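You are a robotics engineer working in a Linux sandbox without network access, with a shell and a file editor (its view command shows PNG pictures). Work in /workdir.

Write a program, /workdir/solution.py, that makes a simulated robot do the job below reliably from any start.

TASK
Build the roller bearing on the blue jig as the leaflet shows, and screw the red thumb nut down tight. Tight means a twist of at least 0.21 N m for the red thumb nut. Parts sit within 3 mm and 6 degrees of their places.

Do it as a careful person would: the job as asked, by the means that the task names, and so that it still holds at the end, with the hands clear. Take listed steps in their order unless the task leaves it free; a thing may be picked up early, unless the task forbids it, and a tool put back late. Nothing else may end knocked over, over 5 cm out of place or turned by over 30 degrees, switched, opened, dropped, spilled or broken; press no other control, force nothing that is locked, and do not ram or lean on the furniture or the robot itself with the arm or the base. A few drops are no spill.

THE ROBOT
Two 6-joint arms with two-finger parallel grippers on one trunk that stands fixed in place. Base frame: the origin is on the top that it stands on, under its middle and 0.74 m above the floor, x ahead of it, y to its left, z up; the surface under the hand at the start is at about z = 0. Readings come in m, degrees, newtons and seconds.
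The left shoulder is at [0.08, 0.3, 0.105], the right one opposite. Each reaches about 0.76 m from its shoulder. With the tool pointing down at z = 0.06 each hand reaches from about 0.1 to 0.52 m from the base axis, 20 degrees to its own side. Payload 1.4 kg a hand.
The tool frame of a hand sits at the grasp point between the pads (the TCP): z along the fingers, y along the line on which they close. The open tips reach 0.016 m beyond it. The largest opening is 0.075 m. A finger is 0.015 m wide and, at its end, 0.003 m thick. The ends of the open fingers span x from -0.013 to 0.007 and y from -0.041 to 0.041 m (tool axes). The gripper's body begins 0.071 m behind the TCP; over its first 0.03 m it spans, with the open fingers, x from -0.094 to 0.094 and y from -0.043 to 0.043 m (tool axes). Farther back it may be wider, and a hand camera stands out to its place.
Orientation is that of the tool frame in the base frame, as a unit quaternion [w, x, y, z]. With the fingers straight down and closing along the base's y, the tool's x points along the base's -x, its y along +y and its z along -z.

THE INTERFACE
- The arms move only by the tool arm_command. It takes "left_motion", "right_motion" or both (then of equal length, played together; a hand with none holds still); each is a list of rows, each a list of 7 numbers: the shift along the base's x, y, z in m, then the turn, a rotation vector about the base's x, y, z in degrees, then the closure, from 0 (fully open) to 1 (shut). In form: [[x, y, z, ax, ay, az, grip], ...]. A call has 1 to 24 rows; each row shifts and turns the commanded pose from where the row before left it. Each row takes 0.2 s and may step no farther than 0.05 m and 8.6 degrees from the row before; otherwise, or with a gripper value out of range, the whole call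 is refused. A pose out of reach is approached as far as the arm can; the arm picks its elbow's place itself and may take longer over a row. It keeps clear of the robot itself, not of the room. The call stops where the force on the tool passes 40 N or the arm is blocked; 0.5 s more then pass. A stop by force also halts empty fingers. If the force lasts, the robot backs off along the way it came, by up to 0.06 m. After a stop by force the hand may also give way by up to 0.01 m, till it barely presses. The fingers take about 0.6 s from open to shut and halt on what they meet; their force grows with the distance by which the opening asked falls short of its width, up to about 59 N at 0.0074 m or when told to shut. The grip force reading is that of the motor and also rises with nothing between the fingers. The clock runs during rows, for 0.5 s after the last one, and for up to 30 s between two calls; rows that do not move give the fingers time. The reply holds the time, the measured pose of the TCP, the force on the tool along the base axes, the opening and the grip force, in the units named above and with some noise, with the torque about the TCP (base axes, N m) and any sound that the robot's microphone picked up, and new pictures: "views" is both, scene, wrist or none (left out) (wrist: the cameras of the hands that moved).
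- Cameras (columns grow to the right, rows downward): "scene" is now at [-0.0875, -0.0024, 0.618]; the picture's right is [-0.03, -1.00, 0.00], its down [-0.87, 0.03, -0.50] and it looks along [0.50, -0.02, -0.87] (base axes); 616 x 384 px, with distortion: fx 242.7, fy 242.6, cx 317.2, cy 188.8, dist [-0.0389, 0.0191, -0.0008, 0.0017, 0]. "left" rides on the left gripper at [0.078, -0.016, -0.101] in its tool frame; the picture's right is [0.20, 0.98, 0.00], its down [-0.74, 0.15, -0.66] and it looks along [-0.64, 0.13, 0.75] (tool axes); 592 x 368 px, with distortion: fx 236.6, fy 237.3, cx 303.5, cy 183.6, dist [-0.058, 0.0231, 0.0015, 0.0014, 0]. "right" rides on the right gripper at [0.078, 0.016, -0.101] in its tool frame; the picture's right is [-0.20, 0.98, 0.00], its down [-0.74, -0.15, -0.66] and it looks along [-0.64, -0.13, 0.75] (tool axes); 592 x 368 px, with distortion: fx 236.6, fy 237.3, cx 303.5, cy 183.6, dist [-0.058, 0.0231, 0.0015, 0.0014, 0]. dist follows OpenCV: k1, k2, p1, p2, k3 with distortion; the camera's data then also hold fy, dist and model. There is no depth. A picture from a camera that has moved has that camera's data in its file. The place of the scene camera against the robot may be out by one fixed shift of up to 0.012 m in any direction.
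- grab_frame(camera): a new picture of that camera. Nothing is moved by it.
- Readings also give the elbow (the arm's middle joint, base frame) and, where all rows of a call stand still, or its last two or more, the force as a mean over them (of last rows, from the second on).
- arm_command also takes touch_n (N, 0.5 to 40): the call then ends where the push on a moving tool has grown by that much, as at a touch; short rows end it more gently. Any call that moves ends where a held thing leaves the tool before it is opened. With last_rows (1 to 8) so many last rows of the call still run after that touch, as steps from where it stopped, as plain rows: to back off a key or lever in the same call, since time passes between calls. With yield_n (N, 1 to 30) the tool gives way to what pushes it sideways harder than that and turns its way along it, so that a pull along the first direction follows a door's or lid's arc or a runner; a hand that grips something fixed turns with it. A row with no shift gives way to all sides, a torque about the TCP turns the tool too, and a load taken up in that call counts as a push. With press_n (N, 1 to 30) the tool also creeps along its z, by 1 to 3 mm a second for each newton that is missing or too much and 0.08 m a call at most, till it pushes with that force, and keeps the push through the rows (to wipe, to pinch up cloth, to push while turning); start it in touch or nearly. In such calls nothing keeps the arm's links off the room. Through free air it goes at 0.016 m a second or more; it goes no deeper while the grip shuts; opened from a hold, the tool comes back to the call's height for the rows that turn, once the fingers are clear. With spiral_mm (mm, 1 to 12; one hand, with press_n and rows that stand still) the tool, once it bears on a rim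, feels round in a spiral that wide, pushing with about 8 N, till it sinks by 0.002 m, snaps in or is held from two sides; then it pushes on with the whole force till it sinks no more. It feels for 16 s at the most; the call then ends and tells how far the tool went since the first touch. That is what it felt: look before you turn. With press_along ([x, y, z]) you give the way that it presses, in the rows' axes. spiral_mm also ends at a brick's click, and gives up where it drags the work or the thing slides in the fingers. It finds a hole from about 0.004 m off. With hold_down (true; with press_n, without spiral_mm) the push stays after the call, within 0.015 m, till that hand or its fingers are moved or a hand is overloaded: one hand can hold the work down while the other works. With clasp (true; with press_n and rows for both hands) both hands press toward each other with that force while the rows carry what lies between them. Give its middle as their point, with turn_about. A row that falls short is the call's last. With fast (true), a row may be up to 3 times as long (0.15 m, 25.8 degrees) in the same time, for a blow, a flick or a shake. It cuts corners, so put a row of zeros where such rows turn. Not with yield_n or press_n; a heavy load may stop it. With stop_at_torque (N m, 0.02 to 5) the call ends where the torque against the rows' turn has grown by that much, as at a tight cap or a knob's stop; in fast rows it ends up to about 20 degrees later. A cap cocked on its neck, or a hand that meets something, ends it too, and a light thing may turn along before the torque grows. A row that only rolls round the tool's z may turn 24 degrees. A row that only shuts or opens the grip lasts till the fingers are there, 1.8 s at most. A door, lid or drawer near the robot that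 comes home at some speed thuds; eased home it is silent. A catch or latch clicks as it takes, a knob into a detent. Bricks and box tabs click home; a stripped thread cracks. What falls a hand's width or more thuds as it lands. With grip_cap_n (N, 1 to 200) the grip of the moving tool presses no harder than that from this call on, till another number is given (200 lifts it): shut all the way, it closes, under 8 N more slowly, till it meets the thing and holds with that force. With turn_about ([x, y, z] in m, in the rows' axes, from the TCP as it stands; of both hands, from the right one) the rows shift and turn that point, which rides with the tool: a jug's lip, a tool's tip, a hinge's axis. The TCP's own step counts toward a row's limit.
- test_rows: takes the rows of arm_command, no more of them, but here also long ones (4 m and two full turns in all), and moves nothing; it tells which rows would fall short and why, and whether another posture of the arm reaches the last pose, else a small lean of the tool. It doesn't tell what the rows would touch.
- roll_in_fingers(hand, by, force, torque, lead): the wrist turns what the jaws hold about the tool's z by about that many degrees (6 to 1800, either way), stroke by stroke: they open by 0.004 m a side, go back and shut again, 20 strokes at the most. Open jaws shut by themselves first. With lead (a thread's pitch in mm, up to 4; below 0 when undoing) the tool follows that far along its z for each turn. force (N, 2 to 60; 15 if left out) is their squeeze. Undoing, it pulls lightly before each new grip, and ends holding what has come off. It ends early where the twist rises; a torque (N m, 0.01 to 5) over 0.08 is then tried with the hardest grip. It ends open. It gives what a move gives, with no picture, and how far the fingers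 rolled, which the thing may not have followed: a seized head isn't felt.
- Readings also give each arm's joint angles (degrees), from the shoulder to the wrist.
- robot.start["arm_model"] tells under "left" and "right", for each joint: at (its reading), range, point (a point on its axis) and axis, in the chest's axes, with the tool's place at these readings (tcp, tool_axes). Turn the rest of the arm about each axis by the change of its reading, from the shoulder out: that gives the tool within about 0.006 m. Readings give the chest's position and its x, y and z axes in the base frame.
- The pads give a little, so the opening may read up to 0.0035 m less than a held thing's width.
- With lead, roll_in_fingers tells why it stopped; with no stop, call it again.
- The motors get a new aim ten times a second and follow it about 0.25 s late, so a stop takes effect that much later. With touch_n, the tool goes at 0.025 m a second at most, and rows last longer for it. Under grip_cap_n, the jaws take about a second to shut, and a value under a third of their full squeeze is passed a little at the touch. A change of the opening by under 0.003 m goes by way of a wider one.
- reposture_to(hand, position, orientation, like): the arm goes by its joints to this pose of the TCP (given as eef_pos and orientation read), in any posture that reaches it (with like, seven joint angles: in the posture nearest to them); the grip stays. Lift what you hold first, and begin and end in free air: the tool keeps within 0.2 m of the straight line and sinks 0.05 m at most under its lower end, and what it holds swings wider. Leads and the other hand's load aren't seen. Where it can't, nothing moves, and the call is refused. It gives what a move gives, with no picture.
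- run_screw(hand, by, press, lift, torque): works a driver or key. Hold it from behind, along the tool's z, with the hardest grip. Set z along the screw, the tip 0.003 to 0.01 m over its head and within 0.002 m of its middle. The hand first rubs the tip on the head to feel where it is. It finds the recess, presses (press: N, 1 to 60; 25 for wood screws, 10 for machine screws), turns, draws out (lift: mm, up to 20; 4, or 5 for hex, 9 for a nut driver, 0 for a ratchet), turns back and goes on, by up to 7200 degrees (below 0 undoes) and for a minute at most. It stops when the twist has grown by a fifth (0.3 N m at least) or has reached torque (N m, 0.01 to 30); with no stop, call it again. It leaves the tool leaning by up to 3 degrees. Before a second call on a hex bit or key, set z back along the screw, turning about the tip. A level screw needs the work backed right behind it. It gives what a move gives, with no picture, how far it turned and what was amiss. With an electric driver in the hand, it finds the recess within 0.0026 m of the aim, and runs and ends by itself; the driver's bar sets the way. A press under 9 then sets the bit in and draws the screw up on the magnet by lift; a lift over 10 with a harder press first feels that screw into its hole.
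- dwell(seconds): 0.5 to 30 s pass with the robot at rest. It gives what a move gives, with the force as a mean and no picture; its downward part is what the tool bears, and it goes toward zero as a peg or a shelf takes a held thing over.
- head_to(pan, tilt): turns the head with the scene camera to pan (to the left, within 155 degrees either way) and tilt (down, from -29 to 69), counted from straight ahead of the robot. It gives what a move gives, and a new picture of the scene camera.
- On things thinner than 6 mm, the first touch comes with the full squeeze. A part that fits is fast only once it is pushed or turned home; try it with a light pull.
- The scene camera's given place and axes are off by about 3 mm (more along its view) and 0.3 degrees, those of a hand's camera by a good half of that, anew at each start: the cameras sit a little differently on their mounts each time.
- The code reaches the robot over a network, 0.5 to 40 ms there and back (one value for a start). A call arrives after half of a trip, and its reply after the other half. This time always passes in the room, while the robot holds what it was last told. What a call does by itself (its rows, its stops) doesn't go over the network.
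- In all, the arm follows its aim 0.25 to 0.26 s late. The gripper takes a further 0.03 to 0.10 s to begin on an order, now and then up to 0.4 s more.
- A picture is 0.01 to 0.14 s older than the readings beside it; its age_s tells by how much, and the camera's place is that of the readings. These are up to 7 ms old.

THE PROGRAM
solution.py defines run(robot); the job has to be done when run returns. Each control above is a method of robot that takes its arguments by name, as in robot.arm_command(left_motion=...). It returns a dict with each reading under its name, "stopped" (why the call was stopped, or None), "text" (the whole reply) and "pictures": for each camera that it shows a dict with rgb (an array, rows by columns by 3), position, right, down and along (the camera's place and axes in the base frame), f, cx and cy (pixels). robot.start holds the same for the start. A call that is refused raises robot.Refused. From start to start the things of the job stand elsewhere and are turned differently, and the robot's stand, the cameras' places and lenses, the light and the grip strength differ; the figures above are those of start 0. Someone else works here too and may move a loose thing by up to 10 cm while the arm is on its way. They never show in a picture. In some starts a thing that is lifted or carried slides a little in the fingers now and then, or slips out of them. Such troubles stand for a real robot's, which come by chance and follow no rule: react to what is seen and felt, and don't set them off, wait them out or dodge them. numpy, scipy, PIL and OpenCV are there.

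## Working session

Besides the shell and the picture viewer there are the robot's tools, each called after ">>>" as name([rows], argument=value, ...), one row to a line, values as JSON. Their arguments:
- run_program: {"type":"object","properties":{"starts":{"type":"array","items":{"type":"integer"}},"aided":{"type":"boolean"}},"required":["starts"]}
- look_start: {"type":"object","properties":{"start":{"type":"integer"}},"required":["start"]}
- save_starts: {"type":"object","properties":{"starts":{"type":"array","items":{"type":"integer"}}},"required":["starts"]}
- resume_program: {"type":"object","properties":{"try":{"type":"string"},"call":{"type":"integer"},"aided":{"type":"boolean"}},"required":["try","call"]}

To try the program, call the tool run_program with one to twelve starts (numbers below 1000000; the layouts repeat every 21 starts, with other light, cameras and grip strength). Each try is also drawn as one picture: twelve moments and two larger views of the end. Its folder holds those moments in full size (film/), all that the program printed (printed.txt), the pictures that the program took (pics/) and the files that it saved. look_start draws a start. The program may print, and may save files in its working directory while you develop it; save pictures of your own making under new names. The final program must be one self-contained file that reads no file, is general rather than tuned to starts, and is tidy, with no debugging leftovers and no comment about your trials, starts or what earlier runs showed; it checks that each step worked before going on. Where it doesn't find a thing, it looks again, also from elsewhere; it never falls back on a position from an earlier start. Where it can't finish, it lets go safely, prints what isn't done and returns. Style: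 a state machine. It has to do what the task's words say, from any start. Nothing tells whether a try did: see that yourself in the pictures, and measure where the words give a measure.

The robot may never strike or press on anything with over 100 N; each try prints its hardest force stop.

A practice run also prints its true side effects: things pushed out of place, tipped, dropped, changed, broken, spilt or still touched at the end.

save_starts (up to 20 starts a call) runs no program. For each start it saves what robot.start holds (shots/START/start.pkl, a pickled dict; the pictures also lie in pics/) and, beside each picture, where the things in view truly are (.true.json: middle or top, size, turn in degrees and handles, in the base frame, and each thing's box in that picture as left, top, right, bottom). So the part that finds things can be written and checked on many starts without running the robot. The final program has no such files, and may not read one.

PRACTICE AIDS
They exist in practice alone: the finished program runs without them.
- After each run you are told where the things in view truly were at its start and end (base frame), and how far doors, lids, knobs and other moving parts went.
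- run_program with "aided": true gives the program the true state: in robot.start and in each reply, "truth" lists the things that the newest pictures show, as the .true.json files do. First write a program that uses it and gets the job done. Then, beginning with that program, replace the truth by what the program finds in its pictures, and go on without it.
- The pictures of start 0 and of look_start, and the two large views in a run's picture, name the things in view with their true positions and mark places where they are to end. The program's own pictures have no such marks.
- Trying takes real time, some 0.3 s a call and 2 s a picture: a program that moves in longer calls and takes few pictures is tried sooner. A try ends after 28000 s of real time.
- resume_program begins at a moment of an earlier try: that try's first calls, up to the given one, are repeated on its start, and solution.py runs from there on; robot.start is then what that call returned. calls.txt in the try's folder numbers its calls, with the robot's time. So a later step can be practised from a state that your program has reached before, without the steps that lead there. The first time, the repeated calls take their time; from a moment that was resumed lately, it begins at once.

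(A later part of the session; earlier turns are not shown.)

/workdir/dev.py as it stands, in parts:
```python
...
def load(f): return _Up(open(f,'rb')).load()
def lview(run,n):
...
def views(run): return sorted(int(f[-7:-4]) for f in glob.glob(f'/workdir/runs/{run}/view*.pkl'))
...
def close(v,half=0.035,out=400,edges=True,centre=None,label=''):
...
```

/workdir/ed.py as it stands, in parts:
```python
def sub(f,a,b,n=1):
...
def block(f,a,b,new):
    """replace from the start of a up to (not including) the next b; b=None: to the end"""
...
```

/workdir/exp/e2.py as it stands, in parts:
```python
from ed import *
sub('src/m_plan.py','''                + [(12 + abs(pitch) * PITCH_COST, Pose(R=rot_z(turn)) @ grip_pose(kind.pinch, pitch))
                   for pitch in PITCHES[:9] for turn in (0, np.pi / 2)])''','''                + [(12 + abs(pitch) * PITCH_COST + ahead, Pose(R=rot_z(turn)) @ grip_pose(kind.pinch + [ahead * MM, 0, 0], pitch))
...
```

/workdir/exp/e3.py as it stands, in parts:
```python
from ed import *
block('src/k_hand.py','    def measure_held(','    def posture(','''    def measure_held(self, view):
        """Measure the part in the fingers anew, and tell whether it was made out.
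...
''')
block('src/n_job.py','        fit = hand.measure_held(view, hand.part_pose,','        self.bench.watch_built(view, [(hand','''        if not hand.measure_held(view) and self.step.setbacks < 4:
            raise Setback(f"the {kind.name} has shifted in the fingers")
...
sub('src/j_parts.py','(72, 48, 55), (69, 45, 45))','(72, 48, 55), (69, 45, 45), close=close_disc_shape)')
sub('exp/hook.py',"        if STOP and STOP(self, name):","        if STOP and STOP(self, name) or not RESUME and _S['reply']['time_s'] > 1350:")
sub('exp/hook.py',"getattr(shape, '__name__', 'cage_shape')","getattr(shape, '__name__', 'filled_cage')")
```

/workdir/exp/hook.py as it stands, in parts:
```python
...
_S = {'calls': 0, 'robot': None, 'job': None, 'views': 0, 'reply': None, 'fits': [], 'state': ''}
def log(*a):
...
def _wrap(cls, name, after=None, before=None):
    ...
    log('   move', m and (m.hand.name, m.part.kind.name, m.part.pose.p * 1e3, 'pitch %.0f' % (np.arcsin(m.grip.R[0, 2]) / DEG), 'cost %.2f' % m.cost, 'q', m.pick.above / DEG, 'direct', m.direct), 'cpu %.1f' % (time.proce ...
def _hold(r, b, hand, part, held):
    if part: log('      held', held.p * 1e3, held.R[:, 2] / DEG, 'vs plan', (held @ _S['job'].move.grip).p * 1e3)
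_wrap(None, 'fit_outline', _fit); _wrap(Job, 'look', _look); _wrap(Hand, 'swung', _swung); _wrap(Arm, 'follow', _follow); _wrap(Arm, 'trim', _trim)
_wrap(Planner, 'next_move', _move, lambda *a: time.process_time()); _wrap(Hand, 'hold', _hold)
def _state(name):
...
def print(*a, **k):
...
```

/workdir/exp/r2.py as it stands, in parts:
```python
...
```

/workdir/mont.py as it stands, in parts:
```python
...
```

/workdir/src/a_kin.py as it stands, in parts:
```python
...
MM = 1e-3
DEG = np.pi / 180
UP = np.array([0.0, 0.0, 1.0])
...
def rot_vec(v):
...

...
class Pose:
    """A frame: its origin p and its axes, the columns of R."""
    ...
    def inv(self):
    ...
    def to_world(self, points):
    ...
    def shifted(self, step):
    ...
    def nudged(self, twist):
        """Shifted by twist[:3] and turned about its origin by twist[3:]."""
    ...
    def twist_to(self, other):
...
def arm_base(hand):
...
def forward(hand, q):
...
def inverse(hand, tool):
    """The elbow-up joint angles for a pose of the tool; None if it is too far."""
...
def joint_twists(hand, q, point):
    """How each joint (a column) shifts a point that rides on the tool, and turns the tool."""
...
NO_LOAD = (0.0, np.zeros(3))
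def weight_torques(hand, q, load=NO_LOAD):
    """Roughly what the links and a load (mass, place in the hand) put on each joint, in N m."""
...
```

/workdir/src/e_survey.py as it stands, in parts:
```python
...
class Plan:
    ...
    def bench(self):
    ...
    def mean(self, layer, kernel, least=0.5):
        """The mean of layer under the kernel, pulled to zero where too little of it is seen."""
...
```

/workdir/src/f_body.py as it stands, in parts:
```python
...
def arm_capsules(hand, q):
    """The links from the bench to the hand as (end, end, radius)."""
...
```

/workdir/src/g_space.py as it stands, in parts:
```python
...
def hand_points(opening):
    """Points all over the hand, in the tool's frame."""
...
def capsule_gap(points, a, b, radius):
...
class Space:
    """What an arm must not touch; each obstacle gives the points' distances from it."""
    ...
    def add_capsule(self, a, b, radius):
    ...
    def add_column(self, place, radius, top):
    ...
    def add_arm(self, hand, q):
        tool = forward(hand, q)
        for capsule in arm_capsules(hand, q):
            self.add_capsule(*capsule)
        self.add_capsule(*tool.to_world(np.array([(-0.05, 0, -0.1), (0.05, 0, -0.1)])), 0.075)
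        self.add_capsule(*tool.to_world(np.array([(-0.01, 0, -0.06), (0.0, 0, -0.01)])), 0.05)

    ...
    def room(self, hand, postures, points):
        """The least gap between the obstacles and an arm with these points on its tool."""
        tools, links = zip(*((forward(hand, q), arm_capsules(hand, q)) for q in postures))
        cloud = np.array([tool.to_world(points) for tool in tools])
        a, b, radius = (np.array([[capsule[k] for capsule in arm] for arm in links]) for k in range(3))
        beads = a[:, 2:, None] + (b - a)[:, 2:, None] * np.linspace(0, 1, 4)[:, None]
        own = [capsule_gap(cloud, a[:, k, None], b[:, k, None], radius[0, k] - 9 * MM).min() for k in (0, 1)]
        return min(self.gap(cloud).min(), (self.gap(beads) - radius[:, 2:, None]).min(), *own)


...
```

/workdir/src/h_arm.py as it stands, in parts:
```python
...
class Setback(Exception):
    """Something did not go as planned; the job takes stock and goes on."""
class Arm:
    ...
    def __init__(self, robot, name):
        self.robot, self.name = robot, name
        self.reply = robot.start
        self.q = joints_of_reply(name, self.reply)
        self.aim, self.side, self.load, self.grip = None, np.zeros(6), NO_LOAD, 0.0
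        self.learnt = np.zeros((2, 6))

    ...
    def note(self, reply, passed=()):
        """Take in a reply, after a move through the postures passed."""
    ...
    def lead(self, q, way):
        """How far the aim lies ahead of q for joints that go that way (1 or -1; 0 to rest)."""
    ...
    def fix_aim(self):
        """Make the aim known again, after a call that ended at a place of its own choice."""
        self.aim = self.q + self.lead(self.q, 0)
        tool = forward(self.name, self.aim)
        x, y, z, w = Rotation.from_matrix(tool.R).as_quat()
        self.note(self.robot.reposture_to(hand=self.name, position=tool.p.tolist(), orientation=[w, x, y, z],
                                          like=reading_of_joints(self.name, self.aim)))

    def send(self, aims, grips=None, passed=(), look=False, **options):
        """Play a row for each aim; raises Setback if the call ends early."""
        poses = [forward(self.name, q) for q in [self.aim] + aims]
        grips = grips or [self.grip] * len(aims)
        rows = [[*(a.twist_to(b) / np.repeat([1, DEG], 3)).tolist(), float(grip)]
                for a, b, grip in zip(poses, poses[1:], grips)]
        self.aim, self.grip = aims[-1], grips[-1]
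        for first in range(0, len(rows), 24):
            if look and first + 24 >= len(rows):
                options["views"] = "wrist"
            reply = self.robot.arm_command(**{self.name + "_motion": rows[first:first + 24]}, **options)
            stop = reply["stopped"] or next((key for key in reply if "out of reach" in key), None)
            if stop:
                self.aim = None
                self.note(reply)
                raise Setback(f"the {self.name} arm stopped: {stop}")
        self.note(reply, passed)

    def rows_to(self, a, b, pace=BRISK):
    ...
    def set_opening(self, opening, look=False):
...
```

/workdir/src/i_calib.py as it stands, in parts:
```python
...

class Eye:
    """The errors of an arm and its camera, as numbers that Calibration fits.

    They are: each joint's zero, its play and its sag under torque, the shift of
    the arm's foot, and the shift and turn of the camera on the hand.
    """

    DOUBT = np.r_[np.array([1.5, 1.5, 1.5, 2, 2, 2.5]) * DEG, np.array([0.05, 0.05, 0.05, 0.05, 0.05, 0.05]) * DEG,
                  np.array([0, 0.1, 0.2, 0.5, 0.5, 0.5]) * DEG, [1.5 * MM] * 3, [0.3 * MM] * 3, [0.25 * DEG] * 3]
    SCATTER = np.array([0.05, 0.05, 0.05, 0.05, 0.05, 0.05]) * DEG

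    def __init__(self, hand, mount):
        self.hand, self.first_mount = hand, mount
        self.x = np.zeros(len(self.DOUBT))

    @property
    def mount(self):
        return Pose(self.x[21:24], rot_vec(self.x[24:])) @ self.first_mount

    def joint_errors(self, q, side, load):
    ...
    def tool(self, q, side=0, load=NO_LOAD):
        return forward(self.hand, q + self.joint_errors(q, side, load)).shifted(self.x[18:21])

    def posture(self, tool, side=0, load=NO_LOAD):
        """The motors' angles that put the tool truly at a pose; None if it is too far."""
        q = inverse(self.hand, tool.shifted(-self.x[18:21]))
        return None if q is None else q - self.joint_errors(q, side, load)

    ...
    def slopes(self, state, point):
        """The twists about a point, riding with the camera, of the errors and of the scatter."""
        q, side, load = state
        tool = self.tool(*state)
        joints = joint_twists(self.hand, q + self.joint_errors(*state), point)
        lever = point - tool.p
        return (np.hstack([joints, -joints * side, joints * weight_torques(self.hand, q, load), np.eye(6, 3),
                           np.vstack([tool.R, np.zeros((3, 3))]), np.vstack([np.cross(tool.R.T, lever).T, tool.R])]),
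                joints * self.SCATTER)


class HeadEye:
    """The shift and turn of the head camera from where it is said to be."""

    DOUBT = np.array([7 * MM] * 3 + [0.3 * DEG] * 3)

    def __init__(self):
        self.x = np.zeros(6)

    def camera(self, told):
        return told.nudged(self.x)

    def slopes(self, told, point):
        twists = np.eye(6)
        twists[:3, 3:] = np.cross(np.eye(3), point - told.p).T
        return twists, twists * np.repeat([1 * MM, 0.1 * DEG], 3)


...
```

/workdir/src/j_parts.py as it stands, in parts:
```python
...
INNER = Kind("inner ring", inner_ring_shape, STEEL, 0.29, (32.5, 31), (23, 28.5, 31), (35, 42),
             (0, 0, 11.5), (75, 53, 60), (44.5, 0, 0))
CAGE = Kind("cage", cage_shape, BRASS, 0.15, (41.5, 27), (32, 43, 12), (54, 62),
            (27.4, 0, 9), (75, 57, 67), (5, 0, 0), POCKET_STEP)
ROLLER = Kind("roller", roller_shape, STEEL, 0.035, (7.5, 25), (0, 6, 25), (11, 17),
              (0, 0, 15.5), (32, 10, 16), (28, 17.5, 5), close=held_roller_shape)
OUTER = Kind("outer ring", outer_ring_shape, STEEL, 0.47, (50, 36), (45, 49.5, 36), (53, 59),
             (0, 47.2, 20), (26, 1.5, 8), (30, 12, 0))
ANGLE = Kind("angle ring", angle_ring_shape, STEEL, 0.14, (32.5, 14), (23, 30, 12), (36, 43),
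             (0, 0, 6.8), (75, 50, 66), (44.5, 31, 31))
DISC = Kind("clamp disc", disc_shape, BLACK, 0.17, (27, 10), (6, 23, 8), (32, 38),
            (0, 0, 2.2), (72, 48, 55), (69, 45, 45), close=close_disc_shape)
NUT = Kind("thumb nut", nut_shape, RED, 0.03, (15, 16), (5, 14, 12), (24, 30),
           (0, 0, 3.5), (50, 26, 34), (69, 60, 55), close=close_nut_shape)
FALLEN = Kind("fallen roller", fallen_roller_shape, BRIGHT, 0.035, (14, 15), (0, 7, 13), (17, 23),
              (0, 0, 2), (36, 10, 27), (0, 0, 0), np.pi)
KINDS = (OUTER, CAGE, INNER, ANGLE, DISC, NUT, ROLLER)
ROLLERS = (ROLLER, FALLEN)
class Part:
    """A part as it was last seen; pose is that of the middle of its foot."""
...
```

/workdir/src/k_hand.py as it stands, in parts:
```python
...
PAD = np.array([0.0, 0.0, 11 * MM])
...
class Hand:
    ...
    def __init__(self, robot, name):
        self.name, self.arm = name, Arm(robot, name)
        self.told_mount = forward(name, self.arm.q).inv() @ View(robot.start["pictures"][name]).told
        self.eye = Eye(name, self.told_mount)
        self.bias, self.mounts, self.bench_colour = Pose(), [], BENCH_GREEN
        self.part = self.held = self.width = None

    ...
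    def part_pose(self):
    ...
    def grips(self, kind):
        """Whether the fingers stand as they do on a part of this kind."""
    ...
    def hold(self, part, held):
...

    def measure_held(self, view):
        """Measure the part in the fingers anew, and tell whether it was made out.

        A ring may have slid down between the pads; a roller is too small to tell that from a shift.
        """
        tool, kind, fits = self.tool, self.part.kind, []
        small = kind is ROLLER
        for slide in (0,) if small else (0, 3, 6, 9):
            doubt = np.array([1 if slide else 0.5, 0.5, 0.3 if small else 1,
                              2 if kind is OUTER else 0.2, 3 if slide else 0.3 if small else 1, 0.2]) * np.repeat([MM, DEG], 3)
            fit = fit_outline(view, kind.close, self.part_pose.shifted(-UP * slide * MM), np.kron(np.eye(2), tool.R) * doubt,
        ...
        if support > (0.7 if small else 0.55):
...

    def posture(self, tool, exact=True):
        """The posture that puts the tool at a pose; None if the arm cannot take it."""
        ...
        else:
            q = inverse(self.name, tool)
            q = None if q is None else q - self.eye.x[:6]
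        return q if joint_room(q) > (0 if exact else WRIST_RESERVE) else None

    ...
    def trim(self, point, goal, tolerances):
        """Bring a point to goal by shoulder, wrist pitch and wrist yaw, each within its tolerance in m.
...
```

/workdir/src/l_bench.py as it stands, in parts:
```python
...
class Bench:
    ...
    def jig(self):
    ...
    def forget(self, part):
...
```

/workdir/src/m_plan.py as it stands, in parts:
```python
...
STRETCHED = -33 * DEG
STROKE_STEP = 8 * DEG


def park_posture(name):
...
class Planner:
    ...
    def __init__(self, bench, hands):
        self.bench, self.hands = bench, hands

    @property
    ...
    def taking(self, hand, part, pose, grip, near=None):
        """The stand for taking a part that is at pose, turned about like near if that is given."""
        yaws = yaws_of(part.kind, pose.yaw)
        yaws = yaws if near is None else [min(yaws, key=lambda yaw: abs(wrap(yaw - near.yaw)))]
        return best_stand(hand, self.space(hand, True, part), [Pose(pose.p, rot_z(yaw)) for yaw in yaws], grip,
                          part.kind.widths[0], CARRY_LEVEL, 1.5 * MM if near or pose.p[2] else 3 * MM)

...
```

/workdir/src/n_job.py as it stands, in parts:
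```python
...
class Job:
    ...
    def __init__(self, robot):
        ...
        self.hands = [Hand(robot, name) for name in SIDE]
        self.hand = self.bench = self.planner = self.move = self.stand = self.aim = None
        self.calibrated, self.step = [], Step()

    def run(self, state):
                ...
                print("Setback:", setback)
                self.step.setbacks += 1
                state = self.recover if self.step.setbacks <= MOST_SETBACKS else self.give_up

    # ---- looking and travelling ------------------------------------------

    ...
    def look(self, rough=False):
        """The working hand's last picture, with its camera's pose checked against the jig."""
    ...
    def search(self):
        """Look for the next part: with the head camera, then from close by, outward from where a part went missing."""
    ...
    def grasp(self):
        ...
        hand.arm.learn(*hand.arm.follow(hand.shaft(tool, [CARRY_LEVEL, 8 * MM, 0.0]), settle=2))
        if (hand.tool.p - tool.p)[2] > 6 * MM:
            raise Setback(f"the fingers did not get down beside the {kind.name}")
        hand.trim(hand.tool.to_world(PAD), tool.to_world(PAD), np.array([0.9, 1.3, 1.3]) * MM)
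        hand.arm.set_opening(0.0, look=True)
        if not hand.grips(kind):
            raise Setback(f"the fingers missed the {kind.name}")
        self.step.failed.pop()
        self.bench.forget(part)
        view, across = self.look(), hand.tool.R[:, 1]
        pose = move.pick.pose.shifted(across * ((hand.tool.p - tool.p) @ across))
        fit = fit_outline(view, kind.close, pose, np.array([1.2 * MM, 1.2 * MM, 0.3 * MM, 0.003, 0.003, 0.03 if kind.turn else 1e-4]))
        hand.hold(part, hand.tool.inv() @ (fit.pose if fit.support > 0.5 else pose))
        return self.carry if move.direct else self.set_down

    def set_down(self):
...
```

```bash
cd /workdir; cat > exp/z9.py <<'EOF'
from dev import *
import re
out=pickle.load(open('runs/031_start3/rows.pkl','rb'))
for tag,qs,text,rq,lq in out:
    m=re.search(r'row (\d+)',text); k=int(m.group(1))-1 if m else len(qs)-1; q=qs[k]; t=forward('left',q); P=t.to_world(hand_points(0.032))
    sp=Space(-1); sp.add_arm('right',rq); g=np.array([o(P) for o in sp.obstacles]); i,j=np.unravel_index(g.argmin(),g.shape)
    own=min(capsule_gap(P,a,b,r-9*MM).min() for a,b,r in arm_capsules('left',q)[:2])
    why=re.search(r'\(row \d+: ([^;]*)',text)
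    print(tag,'BAD' if m else 'ok ',k,'tcp',(t.p*1e3).round(),'gap %.0f'%(g.min()*1e3),'obst',i,'at',(P[j]*1e3).round(),'own %.0f'%(own*1e3),why.group(1)[4:] if why else '')
EOF
python3 -c "exec(open('exp/z9.py').read())"
```

```text
('other', 0.06, 15, 0, 0.03) BAD 8 tcp [  60. -158.   30.] gap 25 obst 3 at [  65. -225.   96.] own 201 arm would meet the robot's body
('other', 0.06, 15, 0, 0.09) ok  10 tcp [  60. -170.   90.] gap 31 obst 3 at [  65. -237.  156.] own 160 
('other', 0.06, -80, 0, 0.03) BAD 6 tcp [  60. -146.   30.] gap 8 obst 3 at [  44. -244.   96.] own 107 arm would meet the other arm
('other', 0.06, -80, 0, 0.09) ok  2 tcp [  60. -122.   90.] gap 21 obst 1 at [  4. -34. 170.] own 83 
('other', 0.06, -80, 25, 0.03) BAD 0 tcp [  60. -110.   30.] gap -24 obst 1 at [-0.  2. 62.] own 190 arm would meet the robot's body
('other', 0.06, -80, 25, 0.09) BAD 19 tcp [  60. -224.   90.] gap -2 obst 4 at [  37. -286.  190.] own 162 arm would meet the other arm
('other', 0.06, -30, 10, 0.03) BAD 7 tcp [  60. -152.   30.] gap 13 obst 3 at [  97. -250.  111.] own 199 arm would meet the robot's body
('other', 0.06, -30, 10, 0.09) ok  10 tcp [  60. -170.   90.] gap 25 obst 4 at [  97. -268.  171.] own 146 
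('other', 0.06, -130, 10, 0.03) BAD 6 tcp [  60. -146.   30.] gap -0 obst 3 at [  58. -251.  111.] own 175 arm would meet the robot's body
('other', 0.06, -130, 10, 0.09) ok  11 tcp [  60. -176.   90.] gap -1 obst 4 at [  58. -281.  171.] own 106 
('other', 0.06, -175, 0, 0.03) BAD 9 tcp [  60. -164.   30.] gap 20 obst 3 at [  51. -231.   96.] own 190 arm would meet the robot's body
('other', 0.06, -175, 0, 0.09) ok  8 tcp [  60. -158.   90.] gap 41 obst 3 at [  51. -225.  156.] own 158 
('other', 0.1, 15, 0, 0.03) BAD 13 tcp [ 100. -188.   30.] gap 8 obst 3 at [  43. -245.  110.] own 183 arm would meet the robot's body
('other', 0.1, 15, 0, 0.09) ok  9 tcp [ 100. -164.   90.] gap 47 obst 3 at [ 105. -231.  156.] own 163 
('other', 0.1, -80, 0, 0.03) BAD 6 tcp [ 100. -146.   30.] gap 1 obst 3 at [  51. -250.   96.] own 107 arm would meet the robot's body
('other', 0.1, -80, 0, 0.09) ok  1 tcp [ 100. -116.   90.] gap 45 obst 3 at [  51. -220.  156.] own 90 
('other', 0.1, -80, 25, 0.03) BAD 10 tcp [ 100. -170.   30.] gap 12 obst 2 at [ 40. -58.  62.] own 218 arm would meet the robot's body
('other', 0.1, -80, 25, 0.09) BAD 19 tcp [ 100. -224.   90.] gap -10 obst 4 at [  45. -292.  190.] own 164 arm would meet the other arm
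('other', 0.1, -30, 10, 0.03) BAD 11 tcp [ 100. -176.   30.] gap 11 obst 3 at [  92. -248.  102.] own 177 arm would meet the robot's body
('other', 0.1, -30, 10, 0.09) ok  10 tcp [ 100. -170.   90.] gap 38 obst 3 at [  92. -242.  162.] own 138 
('other', 0.1, -130, 10, 0.03) BAD 9 tcp [ 100. -164.   30.] gap 0 obst 3 at [  98. -269.  111.] own 170 arm would meet the robot's body
('other', 0.1, -130, 10, 0.09) ok  10 tcp [ 100. -170.   90.] gap 21 obst 4 at [  98. -275.  171.] own 120 
('other', 0.1, -175, 0, 0.03) BAD 8 tcp [ 100. -158.   30.] gap 23 obst 3 at [  65. -227.   96.] own 196 arm would meet the robot's body
('other', 0.1, -175, 0, 0.09) ok  8 tcp [ 100. -158.   90.] gap 39 obst 3 at [  65. -227.  156.] own 162 
('other', 0.14, 15, 0, 0.03) ok  15 tcp [ 140. -200.   30.] gap -13 obst 3 at [  58. -263.  110.] own 162 
('other', 0.14, 15, 0, 0.09) ok  8 tcp [ 140. -158.   90.] gap 52 obst 3 at [  58. -221.  170.] own 162 
('other', 0.14, -80, 0, 0.03) ok  7 tcp [ 140. -152.   30.] gap 4 obst 3 at [  91. -256.   96.] own 90 
('other', 0.14, -80, 25, 0.03) ok  23 tcp [ 140. -248.   30.] gap -24 obst 3 at [  81. -292.  118.] own 185 
('other', 0.14, -80, 25, 0.09) ok  21 tcp [ 140. -236.   90.] gap -8 obst 4 at [  85. -304.  190.] own 144 
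('other', 0.14, -30, 10, 0.03) ok  14 tcp [ 140. -194.   30.] gap 16 obst 3 at [  87. -240.   93.] own 145 
('other', 0.14, -30, 10, 0.09) ok  9 tcp [ 140. -164.   90.] gap 56 obst 3 at [ 109. -223.  158.] own 130 
('other', 0.14, -130, 10, 0.03) ok  14 tcp [ 140. -194.   30.] gap 2 obst 3 at [  88. -256.  111.] own 142 
('other', 0.14, -130, 10, 0.09) ok  9 tcp [ 140. -164.   90.] gap 50 obst 3 at [ 113. -247.  171.] own 129 
('other', 0.14, -175, 0, 0.03) BAD 12 tcp [ 140. -182.   30.] gap -5 obst 3 at [  52. -256.   96.] own 181 arm would meet the robot's body
('other', 0.14, -175, 0, 0.09) ok  8 tcp [ 140. -158.   90.] gap 35 obst 3 at [  52. -232.  156.] own 161 
('trunk', 0, 0) BAD 17 tcp [98.  0. 30.] gap -10 obst 1 at [  2.   0. 110.] own 167 arm would meet the robot's body
('trunk', 0, -90) BAD 21 tcp [74. -0. 30.] gap -10 obst 2 at [52. -3. 36.] own 121 arm would meet the robot's body
('trunk', 0, -150) BAD 12 tcp [128.   0.  30.] gap -1 obst 1 at [14. 10. 96.] own 168 arm would meet the robot's body
('trunk', 45, 0) BAD 22 tcp [48. 48. 30.] gap -21 obst 1 at [-22.   8. 110.] own 132 arm would meet the robot's body
('trunk', 45, -90) BAD 17 tcp [69. 69. 30.] gap -12 obst 1 at [ 3.  2. 96.] own 76 arm would meet the robot's body
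('trunk', 45, -150) BAD 12 tcp [91. 91. 30.] gap 12 obst 1 at [26. 15. 96.] own 93 arm would meet the robot's body
('trunk', 45, 60) ok  4 tcp [124. 124.  30.] gap 55 obst 1 at [ 42.  61. 110.] own 29 
('trunk', 90, 0) BAD 0 tcp [ -0. 200.  30.] gap 73 obst 2 at [-12. 134.  96.] own -14 arm would meet the robot's body
('trunk', 90, -90) BAD 0 tcp [  0. 200.  30.] gap 46 obst 2 at [  0. 106.  96.] own -20 arm would meet the robot's body
('trunk', 90, -150) BAD 0 tcp [ -0. 200.  30.] gap 46 obst 2 at [-48.  96.  96.] own -23 arm would meet the robot's body
('own', 0, 0, 0) BAD 11 tcp [214. 300.  30.] gap 224 obst 2 at [118. 260. 110.] own 4 arm would meet the robot's body
('own', 0, 0, -20) BAD 18 tcp [172. 300.  30.] gap 220 obst 2 at [109. 260. 138.] own -5 arm would meet the robot's body
('own', 0, -90, 0) BAD 20 tcp [160. 300.  30.] gap 164 obst 2 at [ 94. 206.  96.] own -15 arm would meet the robot's body
('own', 0, -90, -20) BAD 21 tcp [154. 300.  30.] gap 130 obst 2 at [ 88. 171. 111.] own -17 arm would meet the robot's body
('own', 0, 90, 0) BAD 19 tcp [166. 300.  30.] gap 178 obst 2 at [126. 204. 110.] own -10 arm would meet the robot's body
('own', 0, 90, -20) BAD 20 tcp [160. 300.  30.] gap 204 obst 2 at [120. 237. 138.] own -12 arm would meet the robot's body
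('own', -60, 0, 0) BAD 11 tcp [137. 167.  30.] gap 74 obst 2 at [114.  75.  96.] own 4 arm would meet the robot's body
('own', -60, 0, -20) BAD 18 tcp [116. 203.  30.] gap 74 obst 2 at [114.  74.  60.] own -5 arm would meet the robot's body
('own', -60, -90, 0) BAD 15 tcp [125. 187.  30.] gap 51 obst 2 at [77. 83. 96.] own 13 arm would meet the robot's body
('own', -60, -90, -20) BAD 15 tcp [125. 187.  30.] gap 35 obst 2 at [62. 75. 60.] own 15 arm would meet the robot's body
('own', -60, 90, 0) BAD 17 tcp [119. 198.  30.] gap 66 obst 2 at [ 56. 115. 110.] own 1 arm would meet the robot's body
('own', -60, 90, -20) BAD 18 tcp [116. 203.  30.] gap 97 obst 2 at [ 82. 137. 138.] own -2 arm would meet the robot's body
```

```bash
cd /workdir; nproc; cat > exp/tb.py <<'EOF'
import re,sys,collections
for run in sys.argv[1:]:
    T=collections.defaultdict(lambda:[0,0,0,0]); st='';t0=0
    for l in open(f'/workdir/runs/{run}/trace.txt'):
        m=re.match(r'\[\s*(\d+)\s+([\d.]+)\] (.*)',l)
        if not m: continue
        n,t,s=m.groups(); w=s.split(); t=float(t)
        if w[0]=='==': st=w[1]; T[st][3]+=1
        elif w[0] in('arm_command','reposture_to','head_to'):
            k=st+('/trim' if w[2]=='3' else ''); T[k][0]+=t-t0; t0=t; T[k][2]+=1
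            if w[-1].endswith('s'): T[k][1]+=float(w[-1][:-1])
    print(run,'sim',t0,'real',round(sum(v[1] for v in T.values())))
    for k,v in sorted(T.items(),key=lambda kv:-kv[1][0]):
        if v[2]: print(f'  {k:14s} sim {v[0]:5.0f} real {v[1]:5.0f} calls {v[2]:3d} visits {v[3]}')
EOF
python3 exp/tb.py 030_start107 030_start108; cat exp/p1.py; ls -la --time-style=full-iso runs/030_start107/job01*.pkl runs/030_start107/trace.txt
```

```text
2
030_start107 sim 1076.6 real 1711
  carry          sim   143 real   265 calls  36 visits 24
  grasp          sim   131 real   180 calls  55 visits 28
  approach       sim   123 real   162 calls  31 visits 29
  screw          sim   108 real   237 calls  43 visits 10
  line_up/trim   sim   107 real   173 calls  88 visits 0
  regrip         sim    93 real   120 calls  27 visits 9
  grasp/trim     sim    83 real   105 calls  72 visits 0
  insert         sim    76 real   148 calls  32 visits 23
  set_down       sim    73 real   112 calls  24 visits 8
  survey         sim    47 real    44 calls  14 visits 1
  release        sim    42 real    79 calls  18 visits 18
  press          sim    34 real    53 calls  12 visits 3
  recover        sim     6 real    10 calls   3 visits 8
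  finish         sim     4 real     4 calls   1 visits 1
  line_up        sim     4 real    13 calls   5 visits 23
  screw/trim     sim     2 real     6 calls   2 visits 0
030_start108 sim 997.1 real 1372
  approach       sim   218 real   264 calls  42 visits 27
  search         sim   210 real   273 calls  41 visits 39
  line_up/trim   sim   112 real   177 calls  95 visits 0
  grasp          sim    90 real   121 calls  39 visits 23
  carry          sim    84 real   144 calls  21 visits 13
  survey         sim    70 real    54 calls  22 visits 3
  grasp/trim     sim    51 real    65 calls  45 visits 0
  insert         sim    35 real    58 calls  14 visits 13
  release        sim    32 real    58 calls  13 visits 13
  set_down       sim    32 real    48 calls   9 visits 3
  recover        sim    31 real    57 calls  26 visits 13
  press          sim    12 real    14 calls   3 visits 1
  give_up        sim    11 real    14 calls   4 visits 1
  line_up        sim     4 real    13 calls   5 visits 13
  approach/trim  sim     2 real     6 calls   2 visits 0
  search/trim    sim     1 real     1 calls   1 visits 0
  survey/trim    sim     1 real     4 calls   1 visits 0
import sys; sys.path.insert(0,'/workdir')
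from dev import *
NAMES={'bearing roller':ROLLER,'ribbed inner ring':INNER,'brass cage':CAGE,'wide outer ring':OUTER,'clamp disc':DISC,'thin angle ring':ANGLE,'red thumb nut':NUT}
class R: pass
def sim(i,verbose=False):
    rb=R(); rb.start=start(i); hands=[Hand(rb,n) for n in SIDE]
    jig,tray,lf,T=pickle.load(open(f'shots/{i}/lay.pkl','rb'))
    b=Bench(jig,tray,lf,[h.eye for h in hands]); b.loose=[Part(NAMES[t['name']],Pose([*t['centre'][:2],0],rot_z(t['yaw']*DEG))) for t in T]
    pl=Planner(b,hands); out=[]; t0=time.process_time()
    for h in hands: h.arm.q=park_posture(h.name)
    out.append('S%d,%d'%tuple(len(pl.sighting_postures(h,6)) for h in hands)); busy=pl.builder
    while b.next_kind and len(out)<45:
        k=b.next_kind
        if not any(p.kind is k for p in b.loose):
            e=pl.entries(k); out.append('(%s%s%s)'%(k.name[0],'[%d]'%len(pl.stroke(e[0][1],e[0][2])) if k is NUT and e else '','%.0f'%(np.arcsin(e[0][2].R[0,2])/DEG) if e else 'X')); b.built.append(Part(k,Pose(b.seat(k)))); continue
        m=pl.next_move(busy,b.loose)
        if m is None: p=[p for p in b.loose if p.kind is k][0]; out.append('FAIL:%s%s'%(k.name,p.pose.p[:2])); b.forget(p); b.built.append(Part(k,Pose(b.seat(k)))); continue
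        busy=m.hand; pitch=np.arcsin(m.grip.R[0,2])/DEG; tag=m.hand.name[0].upper()+k.name[0]+('%.0f'%pitch if abs(pitch)>1 else '')
        pl.other(m.hand).arm.q=park_posture(pl.other(m.hand).name); q0=m.hand.arm.q; w=find_way(pl.space(m.hand),m.hand.name,q0,m.pick.above,hand_points(0.075)); m.hand.arm.q=m.pick.above; m.hand.hold(m.part,m.grip.inv())
        st=pl.entering(m.hand,k,m.grip) if m.direct else pl.leaving(m.hand,m.part,m.grip)
        w2=find_way(pl.space(m.hand),m.hand.name,m.pick.above,st.above,m.hand.points(k.widths[2])); m.hand.hold(None,None); m.hand.arm.q=st.above; pl.other(m.hand).arm.q=park_posture(pl.other(m.hand).name)
        if k is NUT and m.direct: tag+='[%d]'%len(pl.stroke(m.hand,m.grip))
        tag+='!'*(w is None)+'?'*(w2 is None)
        if m.direct: b.forget(m.part); m.part.pose=Pose(b.seat(k)); b.built.append(m.part); out.append(tag)
        else: m.part.pose=Pose(st.pose.p); m.part.brought=True; out.append(tag+'>')
        if verbose: print(tag,m.cost,st.pose.p,m.pick.above/DEG,st.above/DEG)
    print(i,' '.join(out),'%.0fs'%(time.process_time()-t0),flush=True)
if __name__=='__main__':
    for i in map(int,sys.argv[1:]): sim(i,len(sys.argv)==2)
-rw-r--r-- 1 agent agent 1208921 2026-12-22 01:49:49.238620456 +0000 runs/030_start107/job014.pkl
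-rw-r--r-- 1 agent agent 1209851 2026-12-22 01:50:11.718621399 +0000 runs/030_start107/job016.pkl
-rw-r--r-- 1 agent agent 1209680 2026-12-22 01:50:18.866621698 +0000 runs/030_start107/job017.pkl
-rw-r--r-- 1 agent agent  142954 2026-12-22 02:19:26.770694957 +0000 runs/030_start107/trace.txt
```

```bash
cd /workdir; cp -r src bak/src_c; cat > exp/e40.py <<'EOF'
from ed import *
sub('src/i_calib.py','''the shift of
    the arm's foot, and the shift and turn of the camera on the hand.''','''the shift and
    turn of the camera on the hand, and the shift and tilt of the arm's foot.''')
sub('src/i_calib.py','''[1.5 * MM] * 3, [0.3 * MM] * 3, [0.25 * DEG] * 3]''','''[0.3 * MM] * 3, [0.25 * DEG] * 3, [1.5 * MM] * 3, [0.7 * DEG] * 2]''')
sub('src/i_calib.py','''        return Pose(self.x[21:24], rot_vec(self.x[24:])) @ self.first_mount
''','''        return Pose(self.x[18:21], rot_vec(self.x[21:24])) @ self.first_mount

    @property
    def foot(self):
        base = Pose(arm_base(self.hand))
        return base.nudged(np.r_[self.x[24:], 0.0]) @ base.inv()
''')
sub('src/i_calib.py','return forward(self.hand, q + self.joint_errors(q, side, load)).shifted(self.x[18:21])','return self.foot @ forward(self.hand, q + self.joint_errors(q, side, load))')
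sub('src/i_calib.py','q = inverse(self.hand, tool.shifted(-self.x[18:21]))','q = inverse(self.hand, self.foot.inv() @ tool)')
block('src/i_calib.py','        joints = joint_twists(self.hand, q + self.joint_errors(*state), point)','class HeadEye','''        joints = joint_twists(self.hand, q + self.joint_errors(*state), point)
        return (np.hstack([joints, -joints * side, joints * weight_torques(self.hand, q, load), frame_twists(tool, point),
                           frame_twists(Pose(arm_base(self.hand)), point)[:, :5]]), joints * self.SCATTER)


''')
sub('src/i_calib.py','''        twists = np.eye(6)
        twists[:3, 3:] = np.cross(np.eye(3), point - told.p).T
''','''        twists = frame_twists(Pose(told.p), point)
''')
sub('src/i_calib.py','''class Eye:''','''def frame_twists(frame, point):
    """How a frame's shifts along and turns about its axes (columns) shift a point that rides on it, and turn it."""
    return np.block([[frame.R, np.cross(frame.R.T, point - frame.p).T], [np.zeros((3, 3)), frame.R]])


class Eye:''')
sub('src/k_hand.py','''            q = inverse(self.name, tool)
            q = None if q is None else q - self.eye.x[:6]''','''            q = inverse(self.name, self.eye.foot.inv() @ tool)
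            q = None if q is None else q - self.eye.x[:6]''')
block('src/k_hand.py','    def measure_held','    def posture','''    def measure_held(self, view, standing=False):
        """Measure the part in the fingers, which may still stand on the bench, and tell whether it was made out.

        A ring may sit higher or lower between the pads than thought; a roller is too small to tell that from a shift.
        """
        tool, kind, fits = self.tool, self.part.kind, []
        small = kind in ROLLERS
        for slide in (None,) if small else (None, 0, -3, 3, 6, 9):
            wide = slide is not None
            shift = [2 if wide else 1.2 if standing else 0.5] * 2 + [0.3 if small else 2 if wide else 1]
            tilt = [0.2, 0.2] if standing else [2 if kind is OUTER else 0.2, 0.3 if small else 3 if wide else 1]
            doubt = np.r_[shift, tilt, 2 if standing and kind.turn else 0.2] * np.repeat([MM, DEG], 3)
            fit = fit_outline(view, kind.close, self.part_pose.shifted(-UP * (slide or 0) * MM), np.kron(np.eye(2), tool.R) * doubt,
                              5 * MM * wide, pivot=tool.to_world(PAD))
            fits.append((fit.support - 0.08 * wide, fit.pose))
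            if fit.support > 0.9:
                break
        support, pose = max(fits, key=lambda fit: fit[0])
        if support > (0.7 if small and not standing else 0.5):
            self.held = tool.inv() @ pose
        return support > 0.47

''')
sub('src/k_hand.py','self.part = self.held = self.width = None','self.part = self.held = None')
block('src/n_job.py','        if (hand.tool.p - tool.p)[2] > 6 * MM:','        return self.carry if','''        hand.trim(hand.tool.to_world(PAD), tool.to_world(PAD), np.array([0.9, 1.3, 1.3]) * MM)
        if (hand.tool.p - tool.p)[2] > 4.5 * MM:
            raise Setback(f"the fingers did not get down beside the {kind.name}")
        hand.arm.set_opening(0.0, look=True)
        if not hand.grips(kind):
            raise Setback(f"the fingers missed the {kind.name}")
        self.step.failed.pop()
        self.bench.forget(part)
        view, across = self.look(), hand.tool.R[:, 1]
        hand.hold(part, hand.tool.inv() @ move.pick.pose.shifted(across * ((hand.tool.p - tool.p) @ across)))
        hand.measure_held(view, standing=True)
''')
# the robot's own body
sub('src/g_space.py','''        for capsule in arm_capsules(hand, q):
            self.add_capsule(*capsule)
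''','''        self.add_column(arm_base(hand), 0.075, 0.17)
        for capsule in arm_capsules(hand, q)[1:]:
            self.add_capsule(*capsule)
''')
sub('src/g_space.py','own = [capsule_gap(cloud, a[:, k, None], b[:, k, None], radius[0, k] - 9 * MM).min() for k in (0, 1)]','own = [capsule_gap(cloud, a[:, k, None], b[:, k, None], radius[0, k] - less).min() for k, less in enumerate((3 * MM, 9 * MM))]')
# way out
sub('src/h_arm.py','''self.aim, self.side, self.load, self.grip = None, np.zeros(6), NO_LOAD, 0.0''','''self.aim = self.refuge = None
        self.side, self.load, self.grip = np.zeros(6), NO_LOAD, 0.0''')
sub('src/h_arm.py','''        """Make the aim known again, after a call that ended at a place of its own choice."""
        self.aim = self.q + self.lead(self.q, 0)
''','''        """Make the aim known again, after a call that ended at a place of its own choice; back off if that was out of reach."""
        self.aim, self.refuge = self.q + self.lead(self.q, 0) if self.refuge is None else self.refuge, None
''')
sub('src/h_arm.py','''        poses = [forward(self.name, q) for q in [self.aim] + aims]
        grips''','''        path = [self.aim] + aims
        poses = [forward(self.name, q) for q in path]
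        grips''')
sub('src/h_arm.py','''                self.aim = None
                self.note(reply)
''','''                self.note(reply)
                reached = np.argmin(np.abs(np.array(path) - self.q).max(1))
                self.aim, self.refuge = None, path[max(reached - 2, 0)] if "out of reach" in stop else None
''')
# a pick that went wrong is not tried again in the same way
sub('src/m_plan.py','''        self.bench, self.hands = bench, hands
''','''        self.bench, self.hands, self.mishaps = bench, hands, []
''')
sub('src/m_plan.py','''        """The stand for taking a part that is at pose, turned about like near if that is given."""
''','''        """The stand for taking a part that is at pose, turned about like near if that is given; unlike those that failed."""
        def failures(pose):
            return sum(move.hand is hand and (np.abs((move.pick.pose @ move.grip).twist_to(pose @ grip)) < ALIKE).all()
                       for move in self.mishaps)

''')
sub('src/m_plan.py','''1.5 * MM if near or pose.p[2] else 3 * MM)''','''1.5 * MM if near or pose.p[2] else 3 * MM, failures)''')
sub('src/m_plan.py','''STROKE_STEP = 8 * DEG
''','''STROKE_STEP = 8 * DEG
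ALIKE = np.repeat([0.02, 20 * DEG], 3)
''')
sub('src/n_job.py','''                self.step.setbacks += 1
''','''                self.step.setbacks += 1
                if state in (self.approach, self.grasp):
                    self.planner.mishaps.append(self.move)
''')
sub('exp/hook.py','''def _hold(r, b, hand, part, held):
    if part: log('      held', held.p * 1e3, held.R[:, 2] / DEG, 'vs plan', (held @ _S['job'].move.grip).p * 1e3)''','''def _hold(r, b, hand, view, standing=False):
    held = hand.held; log('      held', r, held.p * 1e3, held.R[:, 2] / DEG, 'vs plan', (held @ _S['job'].move.grip).p * 1e3)''')
sub('exp/hook.py',"_wrap(Hand, 'hold', _hold)","_wrap(Hand, 'measure_held', _hold)")
EOF
python3 -c "exec(open('exp/e40.py').read())"
cat > exp/r5.py <<'EOF'
exec(open('/workdir/exp/r2.py').read())
NAME={INNER:'inner',ANGLE:'angle',DISC:'disc',OUTER:'outer',CAGE:'cage',NUT:'nut',ROLLER:'bearing roller'}
class H(Hand):
    tool=None
    def __init__(s): pass
def chain(run,kinds):
    V=[lview(run,n) for n in views(run)]; h=H(); h.part=None
    inner=[np.array(t['centre']) for v in V for t in v.truth or [] if 'inner' in t['name'] and abs(t['centre'][2]-0.028)<0.001]
    J=np.mean(inner,0)*[1,1,0] if inner else None
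    global fit_outline
    f0=fit_outline; L=[]
    def fo(*a,**k): r=f0(*a,**k); L.append(r.support); return r
    fit_outline=fo
    for v in V:
        G=[f for f in v.fits if f[0]=='grasp']; h.tool=v.tool; L.clear(); t0=time.process_time()
        if G:
            k=[k for k in KINDS+(FALLEN,) if k.close.__name__==G[0][1]]; h.part=None
            if not k or k[0] not in kinds: continue
            h.part=Part(k[0],G[0][2]); h.held=v.tool.inv()@G[0][2]; p0=h.held.p; ok=h.measure_held(v,True); print(); e=''
        elif h.part and any(f[0]=='measure_held' for f in v.fits):
            p0=h.held.p; ok=h.measure_held(v); t=[t for t in v.truth or [] if NAME[v.kind] in t['name']]
            e=((np.array(t[0]['centre'])-(h.part_pose.to_world(UP*v.kind.height/2)-v.jig.p+J))@v.tool.R*1e3).round(1) if t and J is not None else ''
            e=f'err {e} tilt {h.part_pose.tilt/DEG:.1f}/{t[0]["tilt"] if t else ""}'
        else: continue
        print(run[:3],v.n,h.part.kind.name[:5],ok,np.round(L,2),'moved',((h.held.p-p0)*1e3).round(1),e,'%.1fs'%(time.process_time()-t0))
    fit_outline=f0
EOF
python3 -c "
exec(open('exp/r5.py').read())
for r in ('030_start107','030_start108','027_start105','027_start109','029_start105'): chain(r,(INNER,CAGE,OUTER,ANGLE,DISC,NUT))" | grep -v '^$' | cut -c1-170
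```

```text
030 27 inner True [] moved [-2.2  0.2 -6.1]  0.2s
030 28 inner True [] moved [-0.  -0.3 -1.4] err [ 0.2  0.8 -0.6] tilt 2.3/2 0.1s
030 47 inner True [] moved [-0.4 -0.1 -6. ]  0.2s
030 48 inner True [] moved [-0.7 -0.1  0.4] err [-0.7  1.   0.4] tilt 2.5/1 0.2s
030 54 inner True [] moved [ 0.5 -0.2 -5.6]  0.2s
030 55 inner True [] moved [-0.6 -0.1  0.2] err [0.2 0.2 0. ] tilt 2.9/2 0.2s
030 61 inner True [] moved [-0.7 -0.1 -5.9]  0.2s
030 62 inner True [] moved [-0.7 -0.   0.4] err [ 0.  -0.   0.5] tilt 3.3/2 0.2s
030 63 inner True [] moved [-0.1  0.1  0. ] err [0.  0.6 0.5] tilt 2.9/2 0.2s
030 83 cage True [] moved [-0.6  0.5 -2.8]  0.5s
030 84 cage True [] moved [-0.2  0.   0.2] err [-0.3 -0.6  0.9] tilt 1.1/1 0.5s
030 85 cage True [] moved [-0.2 -0.1  0.1] err [0.4 0.1 0.1] tilt 1.3/0 0.5s
030 87 cage True [] moved [ 0.   0.  -0.1] err [0.2 0.3 0.9] tilt 0.8/1 0.5s
030 299 outer True [] moved [-3.8 -0.8 -3.3]  0.2s
030 300 outer True [] moved [-0.2  0.5  0.7] err [0.3 0.3 0.4] tilt 1.0/1 0.2s
030 306 outer True [] moved [-5.2 -1.1 -3.5]  0.2s
030 307 outer True [] moved [-0.4  0.4  0.7] err [ 0.  -0.3  0.4] tilt 0.8/1 0.2s
030 314 outer True [] moved [-2.3 -1.1 -4.6]  0.2s
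030 315 outer True [] moved [-0.5  0.3  0.7] err [0.2 0.  0.9] tilt 0.6/1 0.2s
030 322 outer True [] moved [-3.4 -0.7 -4. ]  0.2s
030 323 outer True [] moved [-0.2  0.2  0.7] err [ 0.2 -0.3  0.2] tilt 0.5/1 0.0s
030 324 outer True [] moved [ 0.  -0.1  0.1] err [0.5 0.4 0.1] tilt 1.0/1 0.0s
030 329 outer True [] moved [ 0.2  0.1 -0. ] err [ 0.3 -0.3  0.8] tilt 0.8/1 0.0s
030 334 outer True [] moved [ 0.1 -0.1  0. ] err [0.7 0.4 0.2] tilt 0.9/1 0.2s
030 349 angle True [] moved [-0.2 -0.  -1.5]  0.0s
030 350 angle True [] moved [-0.8  0.  -0.7] err [0.2 0.3 1.4] tilt 2.5/1 0.1s
030 351 angle True [] moved [-0.3 -0.1  0.7] err [0.4 0.1 0.6] tilt 1.5/1 0.1s
030 366 clamp True [] moved [-0.3 -0.1 -1.6]  0.0s
030 367 clamp True [] moved [-0.4 -0.1  0.6] err  tilt 1.5/ 0.0s
030 368 clamp True [] moved [-0.1 -0.   0.1] err  tilt 1.5/ 0.0s
030 378 thumb True [] moved [ 0.2  0.4 -1.3]  0.1s
030 379 thumb True [] moved [ 0.2  0.1 -0.1] err  tilt 0.2/ 0.0s
030 380 thumb True [] moved [ 0.1 -0.  -0.2] err  tilt 1.8/ 0.0s
030 22 inner True [] moved [ 0.1  0.2 -0.7]  0.2s
030 23 inner True [] moved [-0.2  0.2 -0.1] err [-0.9 -0.1  0.7] tilt 0.7/2 0.2s
030 24 inner True [] moved [ 0.1  0.1 -0.1] err [-0.3 -0.7  0.9] tilt 0.4/1 0.2s
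030 30 cage True [] moved [ 0.6  0.2 -1.3]  0.5s
030 31 cage True [] moved [-0.1 -0.1  0.1] err [ 0.7 -0.1  0.1] tilt 0.9/1 0.5s
030 32 cage True [] moved [-0.2 -0.   0.2] err [0.5 0.1 0.7] tilt 1.3/1 0.5s
027 17 inner True [] moved [-0.1  0.8 -0.3]  0.2s
027 18 inner True [] moved [ 0.5  0.2 -0.5] err [ 0.1 -1.3 -0.2] tilt 1.9/2 0.2s
027 19 inner True [] moved [ 0.3 -0.1 -0.1] err [ 0.2 -0.6  0.2] tilt 0.3/1 0.2s
027 34 cage True [] moved [0.6 0.9 1.3]  0.5s
027 35 cage True [] moved [ 0.1 -0.1  0.1] err [-0.1 -0.3 -0.2] tilt 1.0/1 0.5s
027 36 cage True [] moved [-0.1  0.1 -0.1] err [0.5 0.1 0.7] tilt 1.2/1 0.5s
027 18 inner True [] moved [-0.5  0.1 -0.2]  0.2s
027 19 inner True [] moved [-0.4 -0.1  0.2] err [-0.6 -0.8  0.6] tilt 1.2/0 0.2s
027 20 inner True [] moved [ 0.  -0.2  0. ] err [-0.  -0.7 -0.1] tilt 1.4/1 0.2s
027 25 inner True [] moved [ 0.1 -0.1 -0.1] err [-0.4 -0.6 -0.2] tilt 1.4/1 0.2s
027 39 cage True [] moved [ 0.   0.1 -0.6]  0.5s
027 40 cage True [] moved [ 0.  -0.1  0.1] err [-0.2 -0.4  0.3] tilt 0.6/1 0.1s
027 41 cage True [] moved [-0.   0.1 -0.1] err [ 0.2 -0.3  1.2] tilt 0.7/0 0.5s
029 462 outer True [] moved [-2.4 -1.3  0. ]  0.2s
029 463 outer True [] moved [3.6 1.6 7. ] err [-0.5 -0.6  1. ] tilt 2.3/3 0.1s
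029 470 outer True [] moved [-2.1 -1.3 -0.7]  0.2s
029 471 outer True [] moved [3.1 2.  6.4] err [ 0.3 -0.8  0.4] tilt 3.2/4 0.2s
029 477 outer True [] moved [-2.8 -1.3 -0.8]  0.2s
029 478 outer True [] moved [-0.7  2.5  3. ] err [ 0.2 -1.1  0.3] tilt 0.5/1 0.2s
029 479 outer True [] moved [ 0.  -0.2 -0.2] err [ 0.1 -0.2 -0.2] tilt 2.4/2 0.2s
029 490 angle True [] moved [ 0.6 -0.  -2. ]  0.0s
029 497 angle True [] moved [ 3.   0.2 -1.1]  0.0s
029 498 angle True [] moved [ 0.3  0.4 -0.5] err [-0.6 -0.2  3.1] tilt 0.8/2 0.1s
029 499 angle True [] moved [-0.2  0.   0.3] err [-0.5  0.4  2. ] tilt 1.5/1 0.1s
029 503 angle True [] moved [-0.4 -0.1  0.9] err [-0.7  0.1  1.1] tilt 3.3/5 0.1s
029 508 angle True [] moved [-0.2  0.   0. ] err [-0.7  0.4  1.1] tilt 4.1/5 0.1s
029 512 angle True [] moved [-0.4  0.1  0.2] err [-0.3  0.   1.5] tilt 5.1/6 0.1s
029 518 angle True [] moved [-0.2  0.   0. ] err [-0.4 -0.2  1.2] tilt 5.5/6 0.1s
029 529 angle True [] moved [ 0.5  0.1 -0.7]  0.0s
029 530 angle True [] moved [ 0.6  0.1 -0.9] err [-0.9 -0.1  2.7] tilt 1.3/1 0.1s
029 531 angle True [] moved [-0.3  0.1  0.9] err [0.2 0.  1.6] tilt 1.3/2 0.1s
029 535 angle True [] moved [-0.  -0.1  0.8] err [-0.3 -0.2  1. ] tilt 0.3/1 0.1s
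029 539 angle True [] moved [-0.2 -0.  -0.1] err [0.1 0.1 1.1] tilt 1.1/2 0.1s
029 544 angle True [] moved [-0.6  0.1  0.1] err [-0.5 -0.   1.5] tilt 3.6/5 0.1s
029 552 angle True [] moved [-0.2  0.   0.1] err [-0.2 -0.   0.8] tilt 4.4/5 0.1s
029 555 angle True [] moved [-0.3 -0.   0.4] err [0.6 0.1 0.8] tilt 4.8/5 0.1s
029 564 angle True [] moved [ 0.5 -0.  -1. ]  0.0s
029 565 angle True [] moved [0.9 0.3 3.3] err [-0.6 -0.2  2.6] tilt 1.1/2 0.1s
029 566 angle True [] moved [-0.1  0.1  1.1] err [-0.9 -0.3  1.8] tilt 0.4/0 0.1s
029 570 angle True [] moved [-1.5 -0.3  0.1] err [-0.4  0.1  1. ] tilt 5.7/9 0.1s
029 574 angle True [] moved [-0.6  0.1  0.5] err [-0.3 -0.3  1. ] tilt 7.4/9 0.1s
029 582 angle True [] moved [-0.5  0.1  0.3] err [-0.  -0.1  0.2] tilt 8.8/9 0.1s
029 590 angle True [] moved [-0.1  0.   0.1] err [0.1 0.1 0.1] tilt 9.3/9 0.1s
029 606 angle True [] moved [ 0.4  0.2 -0.8]  0.0s
029 614 angle True [] moved [ 0.5  0.1 -0.7]  0.0s
029 615 angle True [] moved [1.1 0.1 3.8] err [-1.1  0.   3.1] tilt 2.0/2 0.1s
029 616 angle True [] moved [-0.2  0.2  0.7] err [-0.6 -0.3  2.7] tilt 0.8/1 0.1s
029 620 angle True [] moved [-2.9 -0.1  2.3] err [ 0.4 -0.1  0.3] tilt 9.9/10 0.1s
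029 629 angle True [] moved [0.2 0.1 0.2] err [ 0.5 -0.3  0.1] tilt 9.2/9 0.1s
029 678 thumb True [] moved [-0.8 -0.3  1. ]  0.0s
029 688 thumb True [] moved [-1.  -0.2  1.8]  0.1s
029 689 thumb True [] moved [-0.1 -0.   0.7] err  tilt 1.1/ 0.1s
029 690 thumb True [] moved [ 0.1 -0.   0. ] err  tilt 2.2/ 0.1s
029 700 thumb True [] moved [ 0.1 -0.  -0.1] err  tilt 2.6/ 0.1s
029 704 thumb True [] moved [ 0.1  0.  -0.1] err  tilt 2.6/ 0.1s
```

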